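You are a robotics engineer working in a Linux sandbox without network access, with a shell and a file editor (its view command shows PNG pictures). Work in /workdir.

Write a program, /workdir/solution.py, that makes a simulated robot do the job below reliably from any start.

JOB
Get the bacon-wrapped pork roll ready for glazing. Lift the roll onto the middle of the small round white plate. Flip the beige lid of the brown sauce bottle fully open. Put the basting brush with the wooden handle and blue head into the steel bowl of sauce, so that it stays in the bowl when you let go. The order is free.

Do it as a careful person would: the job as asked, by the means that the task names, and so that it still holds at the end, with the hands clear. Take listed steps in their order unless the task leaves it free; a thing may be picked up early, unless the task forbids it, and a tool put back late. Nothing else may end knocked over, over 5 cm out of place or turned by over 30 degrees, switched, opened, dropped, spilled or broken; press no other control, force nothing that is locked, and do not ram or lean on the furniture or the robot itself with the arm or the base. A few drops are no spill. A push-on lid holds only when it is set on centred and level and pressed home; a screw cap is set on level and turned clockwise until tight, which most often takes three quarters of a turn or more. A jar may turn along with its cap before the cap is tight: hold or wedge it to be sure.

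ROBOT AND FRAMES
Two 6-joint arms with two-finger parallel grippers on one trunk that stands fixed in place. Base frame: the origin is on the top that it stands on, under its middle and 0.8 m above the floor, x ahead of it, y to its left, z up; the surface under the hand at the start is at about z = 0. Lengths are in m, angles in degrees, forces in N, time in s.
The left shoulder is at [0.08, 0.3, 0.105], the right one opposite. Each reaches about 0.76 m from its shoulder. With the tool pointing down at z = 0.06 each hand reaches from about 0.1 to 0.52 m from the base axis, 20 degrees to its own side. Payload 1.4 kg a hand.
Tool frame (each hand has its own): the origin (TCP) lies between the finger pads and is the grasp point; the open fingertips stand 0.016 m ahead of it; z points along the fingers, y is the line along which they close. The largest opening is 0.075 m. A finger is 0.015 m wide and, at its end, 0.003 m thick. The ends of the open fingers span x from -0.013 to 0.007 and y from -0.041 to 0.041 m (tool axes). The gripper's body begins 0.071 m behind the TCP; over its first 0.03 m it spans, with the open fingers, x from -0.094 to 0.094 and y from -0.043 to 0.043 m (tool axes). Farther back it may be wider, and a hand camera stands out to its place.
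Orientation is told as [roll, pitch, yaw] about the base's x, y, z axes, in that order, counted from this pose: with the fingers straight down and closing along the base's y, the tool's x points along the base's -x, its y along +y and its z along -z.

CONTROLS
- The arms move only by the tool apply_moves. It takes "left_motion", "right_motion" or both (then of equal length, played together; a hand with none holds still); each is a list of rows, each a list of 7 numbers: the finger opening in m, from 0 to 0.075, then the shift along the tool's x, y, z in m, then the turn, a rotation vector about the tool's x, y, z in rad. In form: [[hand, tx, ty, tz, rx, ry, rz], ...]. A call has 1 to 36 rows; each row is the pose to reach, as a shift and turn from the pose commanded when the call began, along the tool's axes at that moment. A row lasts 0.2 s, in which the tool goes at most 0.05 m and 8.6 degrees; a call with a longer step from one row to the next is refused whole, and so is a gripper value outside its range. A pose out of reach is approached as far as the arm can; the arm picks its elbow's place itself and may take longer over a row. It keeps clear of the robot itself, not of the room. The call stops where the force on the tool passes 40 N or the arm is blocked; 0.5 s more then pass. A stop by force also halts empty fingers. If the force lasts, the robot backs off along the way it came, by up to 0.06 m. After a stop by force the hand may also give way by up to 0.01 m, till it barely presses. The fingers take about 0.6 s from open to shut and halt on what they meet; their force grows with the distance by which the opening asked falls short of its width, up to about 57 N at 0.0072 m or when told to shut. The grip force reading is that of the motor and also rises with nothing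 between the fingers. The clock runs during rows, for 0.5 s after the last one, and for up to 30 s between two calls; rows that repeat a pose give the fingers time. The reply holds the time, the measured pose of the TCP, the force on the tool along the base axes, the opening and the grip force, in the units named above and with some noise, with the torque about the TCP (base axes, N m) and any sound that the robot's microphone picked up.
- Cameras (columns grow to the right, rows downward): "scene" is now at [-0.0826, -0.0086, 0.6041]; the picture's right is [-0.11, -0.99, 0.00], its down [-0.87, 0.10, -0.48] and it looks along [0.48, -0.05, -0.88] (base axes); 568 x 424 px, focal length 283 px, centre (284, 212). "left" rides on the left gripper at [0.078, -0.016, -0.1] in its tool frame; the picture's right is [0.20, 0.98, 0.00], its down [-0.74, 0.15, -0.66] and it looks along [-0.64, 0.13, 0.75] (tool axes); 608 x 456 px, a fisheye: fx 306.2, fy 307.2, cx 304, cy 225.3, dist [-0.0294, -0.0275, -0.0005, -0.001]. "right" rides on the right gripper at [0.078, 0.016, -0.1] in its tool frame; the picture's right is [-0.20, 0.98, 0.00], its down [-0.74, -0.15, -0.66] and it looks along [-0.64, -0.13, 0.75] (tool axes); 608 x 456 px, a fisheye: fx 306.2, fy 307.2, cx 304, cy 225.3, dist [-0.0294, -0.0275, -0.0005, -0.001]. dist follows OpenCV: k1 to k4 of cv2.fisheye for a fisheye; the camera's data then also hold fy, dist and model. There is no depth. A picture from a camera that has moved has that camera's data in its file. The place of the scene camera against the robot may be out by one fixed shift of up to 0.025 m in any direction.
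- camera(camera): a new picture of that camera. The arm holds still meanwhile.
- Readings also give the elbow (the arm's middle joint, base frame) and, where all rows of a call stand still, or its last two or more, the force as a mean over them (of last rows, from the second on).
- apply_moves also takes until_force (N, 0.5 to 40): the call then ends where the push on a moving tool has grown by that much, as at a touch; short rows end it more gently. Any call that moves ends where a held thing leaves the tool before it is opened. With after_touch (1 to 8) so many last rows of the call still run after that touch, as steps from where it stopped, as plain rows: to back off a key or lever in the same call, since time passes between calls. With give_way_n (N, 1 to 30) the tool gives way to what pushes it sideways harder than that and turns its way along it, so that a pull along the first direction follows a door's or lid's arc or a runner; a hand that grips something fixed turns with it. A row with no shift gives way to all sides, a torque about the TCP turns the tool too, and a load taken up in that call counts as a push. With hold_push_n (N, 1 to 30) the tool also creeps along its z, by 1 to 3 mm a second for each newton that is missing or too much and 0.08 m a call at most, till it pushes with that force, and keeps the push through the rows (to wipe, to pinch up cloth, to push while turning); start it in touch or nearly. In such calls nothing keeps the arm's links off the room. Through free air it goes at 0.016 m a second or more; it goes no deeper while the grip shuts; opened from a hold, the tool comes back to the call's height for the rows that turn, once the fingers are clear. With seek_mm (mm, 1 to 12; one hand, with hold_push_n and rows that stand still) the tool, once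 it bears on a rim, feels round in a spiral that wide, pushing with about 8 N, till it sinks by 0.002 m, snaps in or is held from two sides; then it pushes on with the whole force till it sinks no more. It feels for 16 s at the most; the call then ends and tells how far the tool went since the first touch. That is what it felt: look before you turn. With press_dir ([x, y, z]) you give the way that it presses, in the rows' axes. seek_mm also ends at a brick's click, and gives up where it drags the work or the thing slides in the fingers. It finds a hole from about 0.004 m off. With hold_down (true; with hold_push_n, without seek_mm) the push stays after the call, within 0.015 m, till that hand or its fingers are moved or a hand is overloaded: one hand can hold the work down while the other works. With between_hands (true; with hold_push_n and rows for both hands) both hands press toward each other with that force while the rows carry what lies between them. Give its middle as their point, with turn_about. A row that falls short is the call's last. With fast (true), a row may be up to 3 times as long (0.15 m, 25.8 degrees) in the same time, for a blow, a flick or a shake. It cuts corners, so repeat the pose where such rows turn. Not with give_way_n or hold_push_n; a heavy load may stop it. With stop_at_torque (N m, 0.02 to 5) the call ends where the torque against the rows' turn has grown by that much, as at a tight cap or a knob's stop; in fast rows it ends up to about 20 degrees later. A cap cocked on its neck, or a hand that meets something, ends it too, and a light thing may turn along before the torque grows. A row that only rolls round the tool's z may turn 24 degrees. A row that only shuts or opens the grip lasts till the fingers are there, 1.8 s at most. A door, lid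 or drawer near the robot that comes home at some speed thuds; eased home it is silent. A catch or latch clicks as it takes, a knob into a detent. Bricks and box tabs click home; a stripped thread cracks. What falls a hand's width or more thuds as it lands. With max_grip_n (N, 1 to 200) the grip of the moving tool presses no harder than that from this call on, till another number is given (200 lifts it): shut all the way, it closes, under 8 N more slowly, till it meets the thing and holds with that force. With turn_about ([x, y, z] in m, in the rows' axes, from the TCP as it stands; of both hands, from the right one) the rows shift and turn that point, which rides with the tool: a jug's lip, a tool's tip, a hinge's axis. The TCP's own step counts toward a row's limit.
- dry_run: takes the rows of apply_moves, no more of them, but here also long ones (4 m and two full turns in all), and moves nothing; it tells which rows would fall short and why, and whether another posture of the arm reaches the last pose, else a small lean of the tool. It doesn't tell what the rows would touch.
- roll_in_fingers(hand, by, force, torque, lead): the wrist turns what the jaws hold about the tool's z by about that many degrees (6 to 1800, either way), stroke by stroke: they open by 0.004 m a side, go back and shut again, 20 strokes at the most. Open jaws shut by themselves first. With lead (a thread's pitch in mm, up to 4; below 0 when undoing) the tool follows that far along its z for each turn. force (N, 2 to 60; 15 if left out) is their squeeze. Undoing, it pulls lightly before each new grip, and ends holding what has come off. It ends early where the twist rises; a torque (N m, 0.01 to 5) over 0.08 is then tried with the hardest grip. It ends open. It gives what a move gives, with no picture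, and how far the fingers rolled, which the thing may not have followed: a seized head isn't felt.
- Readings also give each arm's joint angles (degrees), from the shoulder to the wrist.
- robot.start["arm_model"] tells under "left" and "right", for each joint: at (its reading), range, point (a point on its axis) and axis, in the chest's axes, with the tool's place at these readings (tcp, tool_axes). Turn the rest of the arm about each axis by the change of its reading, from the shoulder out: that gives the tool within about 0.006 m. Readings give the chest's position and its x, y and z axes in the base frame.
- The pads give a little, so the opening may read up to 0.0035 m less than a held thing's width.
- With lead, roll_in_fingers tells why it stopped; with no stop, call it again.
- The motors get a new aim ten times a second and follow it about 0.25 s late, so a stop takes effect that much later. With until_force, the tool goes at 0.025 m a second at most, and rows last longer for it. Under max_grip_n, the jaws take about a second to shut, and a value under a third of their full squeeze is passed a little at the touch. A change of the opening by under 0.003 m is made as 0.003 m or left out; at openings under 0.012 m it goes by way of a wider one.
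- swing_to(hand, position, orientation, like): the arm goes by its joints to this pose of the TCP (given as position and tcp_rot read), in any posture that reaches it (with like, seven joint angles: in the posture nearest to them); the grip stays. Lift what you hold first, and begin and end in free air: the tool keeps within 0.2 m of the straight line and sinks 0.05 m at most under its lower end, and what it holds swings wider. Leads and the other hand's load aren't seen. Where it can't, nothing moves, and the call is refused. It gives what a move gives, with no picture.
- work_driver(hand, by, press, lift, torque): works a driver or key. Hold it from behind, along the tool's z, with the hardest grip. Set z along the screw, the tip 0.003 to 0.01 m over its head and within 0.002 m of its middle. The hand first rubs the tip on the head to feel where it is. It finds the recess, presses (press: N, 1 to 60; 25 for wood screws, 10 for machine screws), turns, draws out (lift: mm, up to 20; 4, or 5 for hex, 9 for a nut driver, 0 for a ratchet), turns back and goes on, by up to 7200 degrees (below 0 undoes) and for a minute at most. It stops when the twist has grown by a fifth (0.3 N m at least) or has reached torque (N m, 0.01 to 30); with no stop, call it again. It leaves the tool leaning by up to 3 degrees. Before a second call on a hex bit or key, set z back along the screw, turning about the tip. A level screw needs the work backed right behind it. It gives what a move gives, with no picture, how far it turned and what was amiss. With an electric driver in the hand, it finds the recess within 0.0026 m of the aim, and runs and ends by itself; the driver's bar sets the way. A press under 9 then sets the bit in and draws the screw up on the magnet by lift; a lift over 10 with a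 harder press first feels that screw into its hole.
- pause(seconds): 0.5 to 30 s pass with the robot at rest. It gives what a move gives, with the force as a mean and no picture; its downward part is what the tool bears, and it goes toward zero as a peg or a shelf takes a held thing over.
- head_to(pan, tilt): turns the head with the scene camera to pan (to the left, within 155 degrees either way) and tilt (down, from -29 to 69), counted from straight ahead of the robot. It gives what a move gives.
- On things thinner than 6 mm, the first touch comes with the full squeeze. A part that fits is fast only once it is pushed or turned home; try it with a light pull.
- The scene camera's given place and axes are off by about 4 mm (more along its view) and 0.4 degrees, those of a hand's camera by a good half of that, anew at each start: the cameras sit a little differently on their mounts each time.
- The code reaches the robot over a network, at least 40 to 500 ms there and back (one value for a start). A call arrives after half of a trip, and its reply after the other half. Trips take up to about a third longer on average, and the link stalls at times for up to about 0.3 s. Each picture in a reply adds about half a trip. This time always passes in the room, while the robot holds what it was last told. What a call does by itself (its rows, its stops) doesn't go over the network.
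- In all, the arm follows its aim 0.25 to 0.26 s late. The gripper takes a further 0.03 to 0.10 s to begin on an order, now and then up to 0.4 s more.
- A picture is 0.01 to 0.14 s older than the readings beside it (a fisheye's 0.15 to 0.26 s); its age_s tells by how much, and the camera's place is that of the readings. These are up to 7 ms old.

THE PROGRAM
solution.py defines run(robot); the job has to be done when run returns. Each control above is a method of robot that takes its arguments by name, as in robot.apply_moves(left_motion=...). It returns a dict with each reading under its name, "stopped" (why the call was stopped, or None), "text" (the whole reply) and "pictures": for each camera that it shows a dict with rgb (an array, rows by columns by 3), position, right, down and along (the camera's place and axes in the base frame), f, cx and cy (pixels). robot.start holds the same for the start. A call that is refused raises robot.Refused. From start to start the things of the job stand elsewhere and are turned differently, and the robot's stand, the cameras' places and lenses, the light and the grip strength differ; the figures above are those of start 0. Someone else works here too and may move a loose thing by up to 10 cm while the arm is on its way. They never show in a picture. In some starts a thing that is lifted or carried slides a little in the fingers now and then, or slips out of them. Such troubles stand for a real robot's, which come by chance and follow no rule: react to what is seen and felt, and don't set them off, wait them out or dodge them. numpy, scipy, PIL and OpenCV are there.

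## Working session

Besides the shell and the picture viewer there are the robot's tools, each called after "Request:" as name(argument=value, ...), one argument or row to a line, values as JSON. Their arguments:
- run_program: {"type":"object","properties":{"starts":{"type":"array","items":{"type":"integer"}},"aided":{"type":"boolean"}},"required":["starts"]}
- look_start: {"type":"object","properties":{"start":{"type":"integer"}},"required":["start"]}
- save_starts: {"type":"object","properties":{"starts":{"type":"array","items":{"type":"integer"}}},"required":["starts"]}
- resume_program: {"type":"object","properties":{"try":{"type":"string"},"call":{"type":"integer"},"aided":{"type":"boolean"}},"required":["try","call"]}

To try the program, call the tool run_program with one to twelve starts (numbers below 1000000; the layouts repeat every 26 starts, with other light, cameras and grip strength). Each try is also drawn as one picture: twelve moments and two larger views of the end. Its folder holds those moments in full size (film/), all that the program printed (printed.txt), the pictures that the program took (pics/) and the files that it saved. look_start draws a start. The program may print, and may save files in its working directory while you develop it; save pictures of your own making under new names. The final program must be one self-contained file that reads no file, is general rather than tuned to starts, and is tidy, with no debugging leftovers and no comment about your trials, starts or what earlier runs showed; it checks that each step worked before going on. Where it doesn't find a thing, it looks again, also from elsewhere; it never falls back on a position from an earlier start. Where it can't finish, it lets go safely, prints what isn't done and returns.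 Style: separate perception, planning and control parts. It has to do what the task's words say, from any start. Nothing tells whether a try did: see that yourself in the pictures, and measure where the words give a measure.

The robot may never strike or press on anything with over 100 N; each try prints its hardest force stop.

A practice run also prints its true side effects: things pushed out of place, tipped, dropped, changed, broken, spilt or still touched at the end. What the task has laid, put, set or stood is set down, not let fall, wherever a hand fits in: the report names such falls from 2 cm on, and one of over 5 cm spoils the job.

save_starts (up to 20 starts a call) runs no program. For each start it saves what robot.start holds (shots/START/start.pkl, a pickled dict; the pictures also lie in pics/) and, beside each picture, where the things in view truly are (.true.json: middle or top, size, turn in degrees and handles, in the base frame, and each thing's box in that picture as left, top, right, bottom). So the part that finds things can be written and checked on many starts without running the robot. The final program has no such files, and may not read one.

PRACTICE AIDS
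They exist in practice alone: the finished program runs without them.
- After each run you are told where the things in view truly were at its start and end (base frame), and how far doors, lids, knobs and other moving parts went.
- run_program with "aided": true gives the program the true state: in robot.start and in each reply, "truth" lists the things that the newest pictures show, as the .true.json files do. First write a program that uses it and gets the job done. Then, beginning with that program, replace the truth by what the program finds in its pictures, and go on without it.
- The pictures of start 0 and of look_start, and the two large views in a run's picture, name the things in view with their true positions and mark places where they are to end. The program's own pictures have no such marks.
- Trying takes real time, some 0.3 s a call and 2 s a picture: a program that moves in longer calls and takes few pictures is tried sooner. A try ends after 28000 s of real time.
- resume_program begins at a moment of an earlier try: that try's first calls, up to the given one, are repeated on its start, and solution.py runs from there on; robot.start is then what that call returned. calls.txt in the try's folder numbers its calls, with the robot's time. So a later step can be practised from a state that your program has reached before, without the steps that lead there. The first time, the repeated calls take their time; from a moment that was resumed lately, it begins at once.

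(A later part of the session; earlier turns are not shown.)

```bash
cd /workdir && sed -n 316,408p src/3_perception.py; cat src/4_control.py
```

```text
            state, support = self.detect([view])
        if support < self.enough:
            return False
        if self.state is None or (np.linalg.norm(view.pixels(state[:3]) - view.pixels(self.place))
                                  > 0.015 * view.scale(self.place)):
            # The distance is what such a picture tells worst, so the table has the last word on it.
            sight = view.position - state[:3]
            state[:3] += sight * max(self.least_height(state) - state[2], 0) / sight[2]
            self.adopt(state)
        return True

    def least_height(self, state):
        """The height of its reference point when it rests on the table."""
        return self.HEIGHT

    def pose(self):
        return self.place, np.eye(3)

    def spheres(self):
        return placed(self.SHAPE, self.pose())

    def gap(self, spheres):
        return sphere_gap(spheres, self.spheres())


class Plate(Thing):
    """State: the middle of its rim."""

    name = "plate"
    RADIUS, HEIGHT, FLOOR = 0.1005, 0.019, 0.006
    SHAPE = np.c_[circle([0, 0, -0.009], 0.092, 40), np.full(40, 0.01)]
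    spread = (0.02, 0.02, 0.004)

    def guesses(self, overhead):
        white = overhead.colour(WHITE, self.HEIGHT)
        contrast = (overhead.ring(white, 0.6 * self.RADIUS, 0.92 * self.RADIUS)
                    - overhead.ring(white, 1.08 * self.RADIUS, 1.25 * self.RADIUS))
        score = contrast * overhead.roundness(self.HEIGHT, self.RADIUS)
        return [(x, y, self.HEIGHT) for x, y, _ in overhead.peaks([score])]

    def loops(self, view, state):
        return [(circle(state[:3], self.RADIUS, 72), WHITE)]


class Bowl(Thing):
    """State: the middle of its rim."""

    name = "bowl"
    RADIUS, HEIGHT, SAUCE_RADIUS, SAUCE_DEPTH = 0.058, 0.052, 0.05, 0.03
    SHAPE = np.c_[circle([0, 0, -0.005], 0.053, 20), np.full(20, 0.006)]
    spread = (0.02, 0.02, 0.004)
    enough = 0.7

    def guesses(self, overhead):
        sauce = overhead.colour(SAUCE, 0.6 * self.HEIGHT)
        around = overhead.ring(sauce, self.RADIUS, 1.25 * self.RADIUS)
        contrast = overhead.ring(sauce, 0, 0.6 * self.RADIUS) - 0.7 * around
        score = contrast * overhead.roundness(self.HEIGHT, self.RADIUS)
        return [(x, y, self.HEIGHT) for x, y, _ in overhead.peaks([score])]

    def _sauce(self, view, state, radius, count):
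        """A circle on the sauce, as it shows in the plane of the rim, from the rim's middle."""
        points = circle(state[:3] - self.SAUCE_DEPTH * UP, radius, count)
        sight = view.position - points
        return points + sight * self.SAUCE_DEPTH / np.maximum(sight[:, 2:], 1e-3) - state[:3]

    def loops(self, view, state):
        edge = self._sauce(view, state, self.SAUCE_RADIUS, 40)
        edge *= np.minimum(1, self.RADIUS / np.linalg.norm(edge, axis=1, keepdims=True))
        return [(circle(state[:3], self.RADIUS, 72), None), (state[:3] + edge, SAUCE)]

    def marks(self, view, state):
        points = np.vstack([self._sauce(view, state, radius, 16) for radius in (0.014, 0.028, 0.04)])
        return [(state[:3] + points[np.linalg.norm(points, axis=1) < 0.9 * self.RADIUS], SAUCE + BLUE)]

    def _coloured(self, view, state):
        """From a low angle too little of the sauce shows to tell the bowl by."""
        return super()._coloured(view, state) * min(1.0, len(self.marks(view, state)[0][0]) / 28)

    def gap(self, spheres):
        return column_gap(spheres, self.place, self.RADIUS + 0.002)


class Roll(Thing):
    """State: its middle and the heading of its length."""

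    name = "roll"
    RADIUS, LENGTH, HEIGHT = 0.027, 0.092, 0.024
    SHAPE = beads([-0.03, 0, 0], [0.03, 0, 0], 0.027, 5)
    spread = (0.02, 0.02, 0.012, 20)
    tolerance = 0.0035

    def __init__(self, plate):

# ---------------------------------------------------------------------------
# Control: moves in true poses, gripping, pictures
# ---------------------------------------------------------------------------

MAX_ROWS = 36
# Paces: the longest shift and turn in one row.
BRISK = (0.036, 7.5)
GENTLE = (0.015, 4.0)
SLOW = (0.005, 2.0)
JOINT_STIFFNESS = np.array([200.0, 250.0, 250.0, 22.0, 15.0, 20.0])

Load = namedtuple("Load", "thing pose")  # a held thing and its pose in the tool frame


class Rig:
    """The robot with its newest readings."""

    def __init__(self, robot):
        self.robot = robot
        self.reply = robot.start
        self.models = {hand: HandModel(robot.start, hand) for hand in HANDS}
        self.arms = [Arm(self, hand) for hand in HANDS]

    def other(self, arm):
        return self.arms[1 - self.arms.index(arm)]

    def call(self, control, **arguments):
        try:
            reply = getattr(self.robot, control)(**arguments)
        except self.robot.Refused as refusal:
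            raise Trouble(f"{control} was refused: {refusal}") from refusal
        self.reply = {**self.reply, **reply}
        return reply

    def picture(self, camera):
        return self.call("camera", camera=camera)["pictures"][camera]


class Arm:
    """One arm. Its poses are true ones: the calibrated offsets are taken out here."""

    def __init__(self, rig, hand):
        self.rig = rig
        self.hand = hand
        self.side = 1 if hand == "left" else -1
        self.model = rig.models[hand]
        self.chain = self.model.chain
        self.aim = self.angles
        self.grip = min(FULL_OPENING, self.opening)
        self.load = None

    @property
    def angles(self):
        return self.model.motor_angles(self.rig.reply)

    @property
    def pose(self):
        return self.model.tool_pose(self.angles)

    @property
    def target(self):
        """The pose last commanded."""
        return self.model.tool_pose(self.aim)

    @property
    def opening(self):
        return self.rig.reply[self.hand + "_gripper_width"]

    @property
    def holding(self):
        return self.grip == 0 and self.opening > 0.006

    def azimuth(self, point):
        return heading(np.asarray(point) - self.chain.points[0])

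    def solve(self, pose, near=None, slack=1.5):
        """Motor angles for a true pose; None where the joints do not allow it."""
        seed = self.chain.reference if near is None else near
        q = self.chain.inverse(pose, seed + self.model.offsets)
        if q is None or self.chain.slack(q - self.model.offsets) < slack:
            return None
        return q - self.model.offsets

    def solve_all(self, poses, near=None, slack=1.5):
        path = []
        for pose in poses:
            near = self.solve(pose, near, slack)
            if near is None:
                return None
            path.append(near)
        return path

    def joint_path(self, start, end, pace=BRISK):
        """Motor angles from `start` to `end`, so close together that `pace` is kept."""
        count = 1
        while True:
            path = [start + (end - start) * k / count for k in range(count + 1)]
            poses = [self.chain.forward(q) for q in path]
            excess = max(max(np.linalg.norm(a[0] - b[0]) / pace[0], angle_between(a[1], b[1]) / pace[1])
                         for a, b in zip(poses, poses[1:]))
            if excess <= 1:
                return path[1:]
            count = int(np.ceil(count * excess))

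    def play(self, path, grip=None, rest=1, **options):
        """Runs motor angles as rows. Returns why the robot stopped early, or None."""
        if grip is not None:
            self.grip = float(np.clip(grip, 0, FULL_OPENING))
        path = list(path) + [path[-1]] * rest
        for begin in range(0, len(path), MAX_ROWS):
            part = path[begin:begin + MAX_ROWS]
            origin, axes = self.chain.forward(self.aim)
            rows = [[self.grip, *(axes.T @ (p - origin)).tolist(),
                     *cv2.Rodrigues(axes.T @ rot)[0].ravel().tolist()]
                    for p, rot in map(self.chain.forward, part)]
            reply = self.rig.call("apply_moves", **{self.hand + "_motion": rows}, **options)
            self.aim = part[-1]
            if reply["stopped"]:
                self.aim = self.angles
                return reply["stopped"]
        return None

    def run(self, path, **options):
        """As `play`, where a stop is not expected."""
        reason = self.play(path, **options)
        if reason:
            raise Trouble(f"the {self.hand} arm was stopped: {reason}")

    def path_through(self, poses, pace):
        stations = [self.target, *poses]
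        steps = [step for a, b in zip(stations, stations[1:]) for step in straight(a, b, *pace)]
        path = self.solve_all(steps, self.aim, slack=0.0)
        if path is None:
            raise Trouble(f"the {self.hand} arm cannot reach along its path")
        return path

    def line(self, *poses, pace=GENTLE, **options):
        self.run(self.path_through(poses, pace), **options)

    def feel(self, pose, force):
        """Moves slowly until the push has grown by `force`; returns how far it stayed short."""
        reason = self.play(self.path_through([pose], SLOW), until_force=force)
        return float(np.linalg.norm(pose[0] - self.pose[0])) if reason else 0.0

    def settle(self, pose):
        """Trims the command until the soft joints have brought the tool to that place."""
        for _ in range(2):
            error = pose[0] - self.pose[0]
            if 0.0012 < np.linalg.norm(error) < 0.012:
                self.line(moved(self.target, error))

    def press(self, q, force, point):
        """Aims so far beyond `q` that the soft joints, held there, exert `force` at `point`."""
        _, _, points, axes = self.chain.links(q + self.model.offsets)
        torques = np.cross(axes, point - points) @ force
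        self.run(self.joint_path(self.aim, q + np.degrees(torques / JOINT_STIFFNESS), SLOW))

    def resync(self):
        """In free air the arm rests near its aim, so the readings correct the reckoned aim."""
        (p, rot), (q, other) = self.pose, self.target
        lost = not self.holding and (np.linalg.norm(p - q) > 0.006 or angle_between(rot, other) > 2)
        self.aim = self.aim + (1.0 if lost else 0.35) * (self.angles - self.aim)

    def shut(self, force):
        self.play([self.aim], grip=0.0, rest=5, max_grip_n=force)

    def open(self, opening):
        self.load = None
        self.play([self.aim], grip=opening, rest=3, max_grip_n=200)
```

```bash
cd /workdir && cat src/5_planning.py
```

```text
# ---------------------------------------------------------------------------
# Planning: clearances, routes, viewpoints, grasps and the work on the lid
# ---------------------------------------------------------------------------

LEAST_GAP, AMPLE_GAP = 0.005, 0.035
LEAST_SLACK, AMPLE_SLACK = 3.0, 12.0
LOW_THINGS = 0.02  # boards and trays up to this height do not show as clutter
CRUISE_HEIGHT, CARRY_HEIGHT = 0.1, 0.042
TRUNK = np.array([-0.02, 0.0, 0.8]), 0.06


def finger_points(opening):
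    return np.array([[x, side * (opening / 2 + y), z, 0.0] for z, back, front, thick in FINGER_SECTIONS
                     for x in np.linspace(back, front, 2 + int((front - back) / 0.018))
                     for y in (0, thick) for side in (-1, 1)])


def hand_spheres(camera):
    """Palm, motor and camera in the tool frame."""
    palm = [[x, y, -0.074, 0.012] for x in np.linspace(-0.085, -0.003, 6)
            for y in np.linspace(-0.036, 0.036, 5)]
    behind = np.asarray(camera) + [0.008, 0, -0.01]
    return np.vstack([palm, beads([-0.042, 0, -0.1], [-0.042, 0, -0.2], 0.031, 5),
                      beads([0, behind[1], -0.122], behind, 0.007, 5), [[*behind, 0.019]]])


def home_pose(arm):
    return np.array([0.27, 0.32 * arm.side, 0.26]), pointing(0, 55)


class Body:
    """One arm's shape: `ends` (fingers and load), `hand` and `links`, as spheres."""

    def __init__(self, arm, opening, load=None):
        self.arm = arm
        self.tool_ends = finger_points(opening)
        if load is not None:
            self.tool_ends = np.vstack([self.tool_ends, placed(load.thing.SHAPE, load.pose)])
        self.tool_hand = hand_spheres(arm.model.told_mount[0])

    def parts(self, q):
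        p, rot, points, axes = self.arm.chain.links(q + self.arm.model.offsets)
        wrist = unit(points[4] - points[5] - axes[5] * (axes[5] @ (points[4] - points[5])))
        links = np.vstack([beads(at_height(points[0], 0.03), points[1], 0.05, 3),
                           beads(points[1], points[2], 0.042, 7), beads(points[2], points[3], 0.045, 7),
                           beads(points[4], points[4] + 0.03 * wrist, 0.042, 2)])
        return placed(self.tool_ends, (p, rot)), placed(self.tool_hand, (p, rot)), links

    def spheres(self, q):
        return np.vstack(self.parts(q))


class Space:
    """The room that one arm has with that opening and load; `alone` takes the other arm as parked."""

    def __init__(self, world, arm, opening, load=None, alone=False):
        self.world = world
        self.arm = arm
        self.body = Body(arm, opening, load)
        self.things = [thing for thing in world.known() if load is None or thing is not load.thing]
        other = arm.rig.other(arm)
        posture = other.solve(home_pose(other)) if alone else other.aim
        self.other = Body(other, other.opening).spheres(posture)

    def measure(self, q, touch=()):
        """The arm's least distance from all but what its ends may `touch`, and its hand's lowest height."""
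        ends, hand, links = self.body.parts(q)
        rest = np.vstack([hand, links])
        whole = np.vstack([ends, rest])
        tool = whole[:len(ends) + len(hand)]
        clutter = self.world.clutter
        # Clutter reaches farther than its points: staying off the points alone is just acceptable.
        gaps = [max(column_gap(tool, clutter * [1, 1, 1.5], 0.03),
                    min(column_gap(tool, clutter, 0.005), LEAST_GAP + 0.001)),
                (hand[:, 2] - hand[:, 3]).min() - LOW_THINGS, column_gap(tool, *TRUNK),
                sphere_gap(tool, links[:7]), sphere_gap(whole, self.other)]
        gaps += [thing.gap(rest if thing in touch else whole) for thing in self.things]
        return min(gaps), (tool[:, 2] - tool[:, 3]).min()

    def rate(self, poses, touch=()):
        """From 0 to 2 for room and reach at these poses; minus infinity where one is impossible."""
        path = self.arm.solve_all(poses, slack=LEAST_SLACK)
        if path is None:
            return -np.inf
        gap = min(self.measure(q, touch)[0] for q in path)
        if gap < LEAST_GAP:
            return -np.inf
        return min(gap / AMPLE_GAP, 1) + min(min(map(self.arm.chain.slack, path)) / AMPLE_SLACK, 1)

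    def _vias(self, start, goal):
        middle = straight(start, goal, np.linalg.norm(goal[0] - start[0]) / 1.9 + 1e-6, 360)[0]
        poses = [home_pose(self.arm)]
        for pose in (start, goal, middle):
            poses += [moved(pose, 0.05 * UP), moved(pose, 0.12 * UP), backed(pose, 0.06)]
            poses += [(at_height(pose[0], 0.27), pointing(self.arm.azimuth(pose[0]), 45))]
        poses += [moved(middle, 0.07 * level(direction)) for direction in range(0, 360, 90)]
        return [q for q in map(self.arm.solve, poses) if q is not None]

    def _leg(self, start, end, pace):
        tool_pose = self.arm.model.tool_pose
        return (self.arm.solve_all(straight(tool_pose(start), tool_pose(end), *pace), start, slack=0.0)
                or self.arm.joint_path(start, end, pace))

    def route(self, goal, height, pace):
        """Motor angles to a pose: the shortest way that keeps its distance and its height."""
        arm = self.arm
        end = arm.solve(goal)
        if end is None:
            raise Trouble(f"the {arm.hand} arm cannot reach where it is to go")
        nodes = [arm.aim, end] + self._vias(arm.target, goal)
        places = np.array([arm.model.tool_pose(q)[0] for q in nodes])
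        lengths = cdist(places, places) + 0.001 * cdist(nodes, nodes, "chebyshev") + 0.02
        chains = [(0, *vias, 1) for count in range(3) for vias in permutations(range(2, len(nodes)), count)]
        chains.sort(key=lambda chain: lengths[chain[:-1], chain[1:]].sum())
        at_ends = np.array([self.measure(q) for q in nodes[:2]])

        def clear(q, ramp):
            """Next to its ends a route may be as tight and as low as they are."""
            away = np.linalg.norm(places[:2] - arm.model.tool_pose(q)[0], axis=1)
            needed = np.minimum((at_ends + ramp * away[:, None]).min(0), (0.015 + 0.05 * ramp, height))
            return np.all(self.measure(q) >= needed - 0.004)

        for ramp in (0.25, 0.08):
            verdicts = {}
            for chain in chains:
                legs = list(zip(chain, chain[1:]))
                for a, b in legs:
                    if (a, b) not in verdicts and all(verdicts.get(leg, True) for leg in legs):
                        verdicts[a, b] = clear(nodes[b], ramp) and all(
                            clear(q, ramp) for q in self._leg(nodes[a], nodes[b], (0.025, 8.0)))
                if all(verdicts.get(leg) for leg in legs):
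                    return [q for a, b in legs for q in self._leg(nodes[a], nodes[b], pace) + [nodes[b]]][:-1]
        raise Trouble(f"no free way was found for the {arm.hand} arm")

    def viewpoint(self, things, unlike=(), tried=()):
        """A pose from which the hand's camera sees the things, best not along the `unlike` directions."""
        arm, aim = self.arm, things[0].place
        points = [thing.spheres()[:, :3] for thing in things]
        screens = np.vstack([self.other] + [thing.spheres() for thing in self.things if thing not in things])
        lens = copy(arm.model.lens)
        lens.usable = lens.usable & ~arm.model.gripper_mask(arm.opening)
        options = []
        for swing, dip, back in product(range(-80, 81, 20), (45, 60, 75, 90), (0.1, 0.14)):
            pose = backed((aim, pointing(arm.azimuth(aim) + swing, dip)), back)
            score = self.rate([pose])
            if score == -np.inf:
                continue
            lens.position, lens.rot = compose(pose, arm.model.mount())
            blocks = np.vstack([screens, self.body.parts(arm.solve(pose))[2]])
            shown = min(np.mean(lens.sees(lens.pixels(each)) & ~hidden(lens.position, each, blocks))
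                        for each in points)
            along = pose[1][:, 2]
            novelty = min((np.linalg.norm(along - other) for other in unlike), default=1)
            repeats = sum(np.linalg.norm(along - other) < 0.25 for other in tried)
            options.append((score + 4 * min(shown, 0.9) + 1.5 * min(novelty, 0.5) - 2 * repeats
                            - 0.002 * abs(swing) - 0.008 * abs(dip - 65) - back, pose))
        return best_of(options, f"the {arm.hand} hand has no view of the {things[0].name}")


def best_of(options, otherwise):
    """The choice with the highest score among pairs of score and choice."""
    score, choice = max(options, key=lambda option: option[0], default=(-np.inf, None))
    if score == -np.inf:
        raise Trouble(otherwise)
    return choice


Grasp = namedtuple("Grasp", "arm style pose opening")  # the tool's pose in the thing's frame


class Errand:
    """How one thing is taken up and set down at its goal."""

    HOVER = 0.07      # length of the straight approach
    LIFT = 0.03
    GRIP_FORCE = 0.0
    WIDTHS = ()       # finger openings that show a proper hold
    TOUCH_DOWN = 0.0  # the last stretch of the approach, on which the fingers may meet the support

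    def __init__(self, world, thing, goal):
        self.world, self.thing, self.goal = world, thing, goal
        self.failed = []

    def grasps(self):
        """Yields a style, the tool's pose in the thing's frame, the opening and a penalty."""
        raise NotImplementedError

    def stations(self, direction):
        """The thing's poses, headed that way: over the goal, nearly there, and pressed home."""
        raise NotImplementedError

    def is_done(self):
        raise NotImplementedError

    def pick_poses(self, grasp):
        """Tool poses: hovering, gripping, lifted."""
        pose = compose(self.thing.pose(), grasp.pose)
        return backed(pose, self.HOVER), pose, moved(pose, self.LIFT * UP)

    def drop_poses(self, arm, load, direction):
        """Tool poses: with the goal in view, the three stations, and drawn back."""
        over, near, home = (compose(pose, invert(load.pose)) for pose in self.stations(direction))
        camera = compose(over, arm.model.told_mount)[0]
        ray = over[1] @ [-0.3, 0.0, 0.95]
        spot = camera + ray * (self.goal.place[2] - camera[2]) / min(ray[2], -0.3)
        return moved(over, at_height(self.goal.place - spot, 0)), over, near, home, backed(near, 0.05)

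    def _drops(self, arm, load, width, step):
        space = Space(self.world, arm, width + 0.02, load, alone=True)
        empty = Space(self.world, arm, width + 0.02, alone=True)
        for direction in range(0, 360, step):
            poses = self.drop_poses(arm, load, direction)
            score = space.rate(poses[:4], touch=(self.goal,))
            if score > -np.inf:
                yield min(score, empty.rate(poses[3:], touch=(self.thing, self.world.plate))), direction

    def plan_drop(self, arm):
        """The heading in which to set the held thing down."""
        now = heading(compose(arm.target, arm.load.pose)[1][:, 0])
        return best_of([(score - 0.002 * abs(wrap(direction - now)), direction)
                        for score, direction in self._drops(arm, arm.load, arm.opening, 10)],
                       f"the {self.thing.name} cannot be brought to the {self.goal.name}")

    def plan_grasp(self, arms):
        picks = []
        for arm in arms:
            spaces = {}
            for style, pose, opening, penalty in self.grasps():
                if opening not in spaces:
                    spaces[opening] = Space(self.world, arm, opening, alone=True)
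                grasp = Grasp(arm, style, pose, opening)
                penalty += 0.3 * self.failed.count((arm, style))
                picks.append((spaces[opening].rate(self.pick_poses(grasp), (self.thing,)) - penalty, grasp))
        options = []
        for score, grasp in sorted(picks, key=lambda pick: -pick[0]):
            if score + 2 <= max((option[0] for option in options), default=-np.inf) or len(options) > 9:
                break
            drops = list(self._drops(grasp.arm, Load(self.thing, invert(grasp.pose)), np.mean(self.WIDTHS), 20))
            if drops:
                options.append((score + max(drops)[0], grasp))
        return best_of(options, f"no hand can take the {self.thing.name} to the {self.goal.name}")


class RollErrand(Errand):
    GRIP_FORCE = 6.0
    WIDTHS = (0.038, 0.064)
    OFF_CENTRE = 0.014

    def __init__(self, world):
        super().__init__(world, world.roll, world.plate)

    def grasps(self):
        for end, dip, lean in product((0, 180), (50, 58, 65, 75, 90, 105, 120), (0, -15, 15)):
            rot = turn([1, 0, 0], lean) @ pointing(end, dip)
            lowest = placed(finger_points(FULL_OPENING), (np.zeros(3), rot))[:, 2].min()
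            rise = max(0.001, 0.006 - Roll.HEIGHT - lowest)
            yield (end, dip, lean), (rise * UP, rot), FULL_OPENING, 0.03 * abs(lean) + 0.004 * abs(dip - 70)

    def resting_place(self):
        return self.goal.place + (Plate.FLOOR - Plate.HEIGHT + Roll.HEIGHT) * UP

    def stations(self, direction):
        return [(self.resting_place() + rise * UP, turn(UP, direction)) for rise in (0.045, 0.016, -0.008)]

    def is_done(self):
        return flat_distance(self.thing.place, self.goal.place) < self.OFF_CENTRE


class BrushErrand(Errand):
    HOVER = 0.075
    LIFT = 0.045
    GRIP_FORCE = 25.0
    WIDTHS = (0.007, 0.024)
    TOUCH_DOWN = 0.014

    def __init__(self, world):
        super().__init__(world, world.brush, world.bowl)

    def grasps(self):
        for end, dip, along, opening in product((180, 0), (55, 70, 80, 90, 105), (0.033, 0.06), (0.045, 0.03)):
            rot = pointing(end, dip)
            penalty = 0.006 * abs(dip - 80) + 15 * (along - 0.033) + 20 * (0.045 - opening)
            yield (end, dip, along), (np.array([-along, 0, 0]) - 0.005 * rot[:, 2], rot), opening, penalty

    def stations(self, direction):
        """The head goes to the foot of the far wall: only from there does the brush not tip out."""
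        poses = []
        for out, height, slope in ((0.022, 0.072, -8), (0.032, 0.013, -29), (0.041, 0.008, -29.5)):
            axes = Brush.axes([0, 0, 0, direction, slope])
            tip = self.goal.place + out * level(direction) + (height - Bowl.HEIGHT) * UP
            poses.append((tip - Brush.HALF_LENGTH * axes[:, 0], axes))
        return poses

    def is_done(self):
        tip, rim = self.thing.tip, self.goal.place
        return flat_distance(tip, rim) < Bowl.RADIUS and tip[2] < rim[2] - 0.025 and self.thing.state[4] < -18


class LidPlan:
    """One hand holds the bottle; the other lifts the tab with its shut fingers and turns the lid over."""

    FINGERTIP = np.array([0.001, 0.0, TIP_AHEAD])
    FULLY_OPEN = 150.0

    def __init__(self, bottle, holder, hold, opener, slant, dip):
        self.bottle, self.holder, self.opener = bottle, holder, opener
        self.hold = hold    # rotation of the holding hand
        self.slant = slant  # of the opening fingers, against the way from the tab to the hinge
        self.dip = dip
        self.reach = 0.008  # of the fingertips past the middle of the tab

    def hold_poses(self):
        """In front of the bottle, and round its body."""
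        grip = backed((self.bottle.place - 0.061 * UP, self.hold), -0.003)
        return backed(grip, 0.057), grip

    def _with_tip_at(self, point):
        rot = pointing(self.bottle.tab + 180 + self.slant, self.dip, -90 * np.sign(self.slant))
        return point - rot @ self.FINGERTIP, rot

    def under_tab(self):
        sine = np.sin(np.radians(self.slant))
        return self._with_tip_at(self.bottle.place + (0.0215 + 0.0042 * abs(sine)) * level(self.bottle.tab)
                                 + self.reach * sine * level(self.bottle.tab - 90)
                                 - (0.0045 + 0.012 * np.sin(np.radians(self.dip))) * UP)

    def before_tab(self):
        return moved(self.under_tab(), -0.035 * level(self.bottle.tab + 180 + self.slant))

    def watching(self):
        return moved(backed(self.under_tab(), 0.065), 0.04 * UP)

    def on_arc(self, angle, radius=0.037):
        hinge, axes = self.bottle.lid_pose(angle)
        return self._with_tip_at(hinge + radius * axes[:, 0] - 0.003 * np.sign(self.slant) * axes[:, 1])

    def sweep(self, start, end):
        """From outside under the raised lid, and round the hinge."""
        entry = float(np.clip(start - 16, 6, 110))
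        return ([self.on_arc(entry, 0.057), self.on_arc(entry, 0.045)]
                + [self.on_arc(angle) for angle in np.linspace(entry + 18, end, 2 + int((end - entry) / 15))])

    def unsweep(self):
        """Back from the open lid and out."""
        return [self.on_arc(110, 0.042), self.on_arc(90, 0.055), backed(self.on_arc(90, 0.055), 0.05)]

    def opener_poses(self):
        return [self.watching(), self.before_tab(), self.under_tab(), self.on_arc(30), self.on_arc(90),
                self.on_arc(self.FULLY_OPEN + 10), self.unsweep()[-1]]

    @classmethod
    def choose(cls, world, rig):
        bottle = world.bottle
        swept = np.vstack([bottle.lid_spheres(angle) for angle in (50, 100, cls.FULLY_OPEN)])
        options = []
        for holder in rig.arms:
            opener = rig.other(holder)
            holding, opening = Space(world, holder, FULL_OPENING, alone=True), Space(world, opener, 0, alone=True)
            holds, flips = [], []
            for swing, dip in product(range(-80, 81, 10), (5, 13)):
                plan = cls(bottle, holder, pointing(holder.azimuth(bottle.place) + swing, dip), opener, 0, 0)
                score = holding.rate(plan.hold_poses(), (bottle,)) - 0.02 * dip
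                if score > -np.inf:
                    shape = np.vstack([holding.body.spheres(q) for q in holder.solve_all(plan.hold_poses())])
                    holds.append((score, plan.hold, shape))
            for slant, sign, dip in product((45, 58, 70, 80, 90, 100), (-1, 1), (2, 14, 25)):
                plan = cls(bottle, holder, None, opener, sign * slant, dip)
                score = opening.rate(plan.opener_poses(), (bottle,)) - 0.02 * (abs(slant - 73) + dip)
                fingers = placed(finger_points(0), plan.on_arc(cls.FULLY_OPEN + 5))
                if score > -np.inf and column_gap(fingers, bottle.place, Bottle.CAP_RADIUS) > 0.001:
                    shape = np.vstack([opening.body.spheres(q) for q in opener.solve_all(plan.opener_poses())])
                    flips.append((score, plan, np.vstack([shape, swept])))
            for (hold_score, hold, shape), (score, plan, other) in product(holds, flips):
                gap = sphere_gap(shape, other)
                if gap > LEAST_GAP:
                    options.append((hold_score + score + min(gap / 0.025, 1),
                                    cls(bottle, holder, hold, opener, plan.slant, plan.dip)))
        return best_of(options, "the hands cannot get at the bottle's lid")
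```

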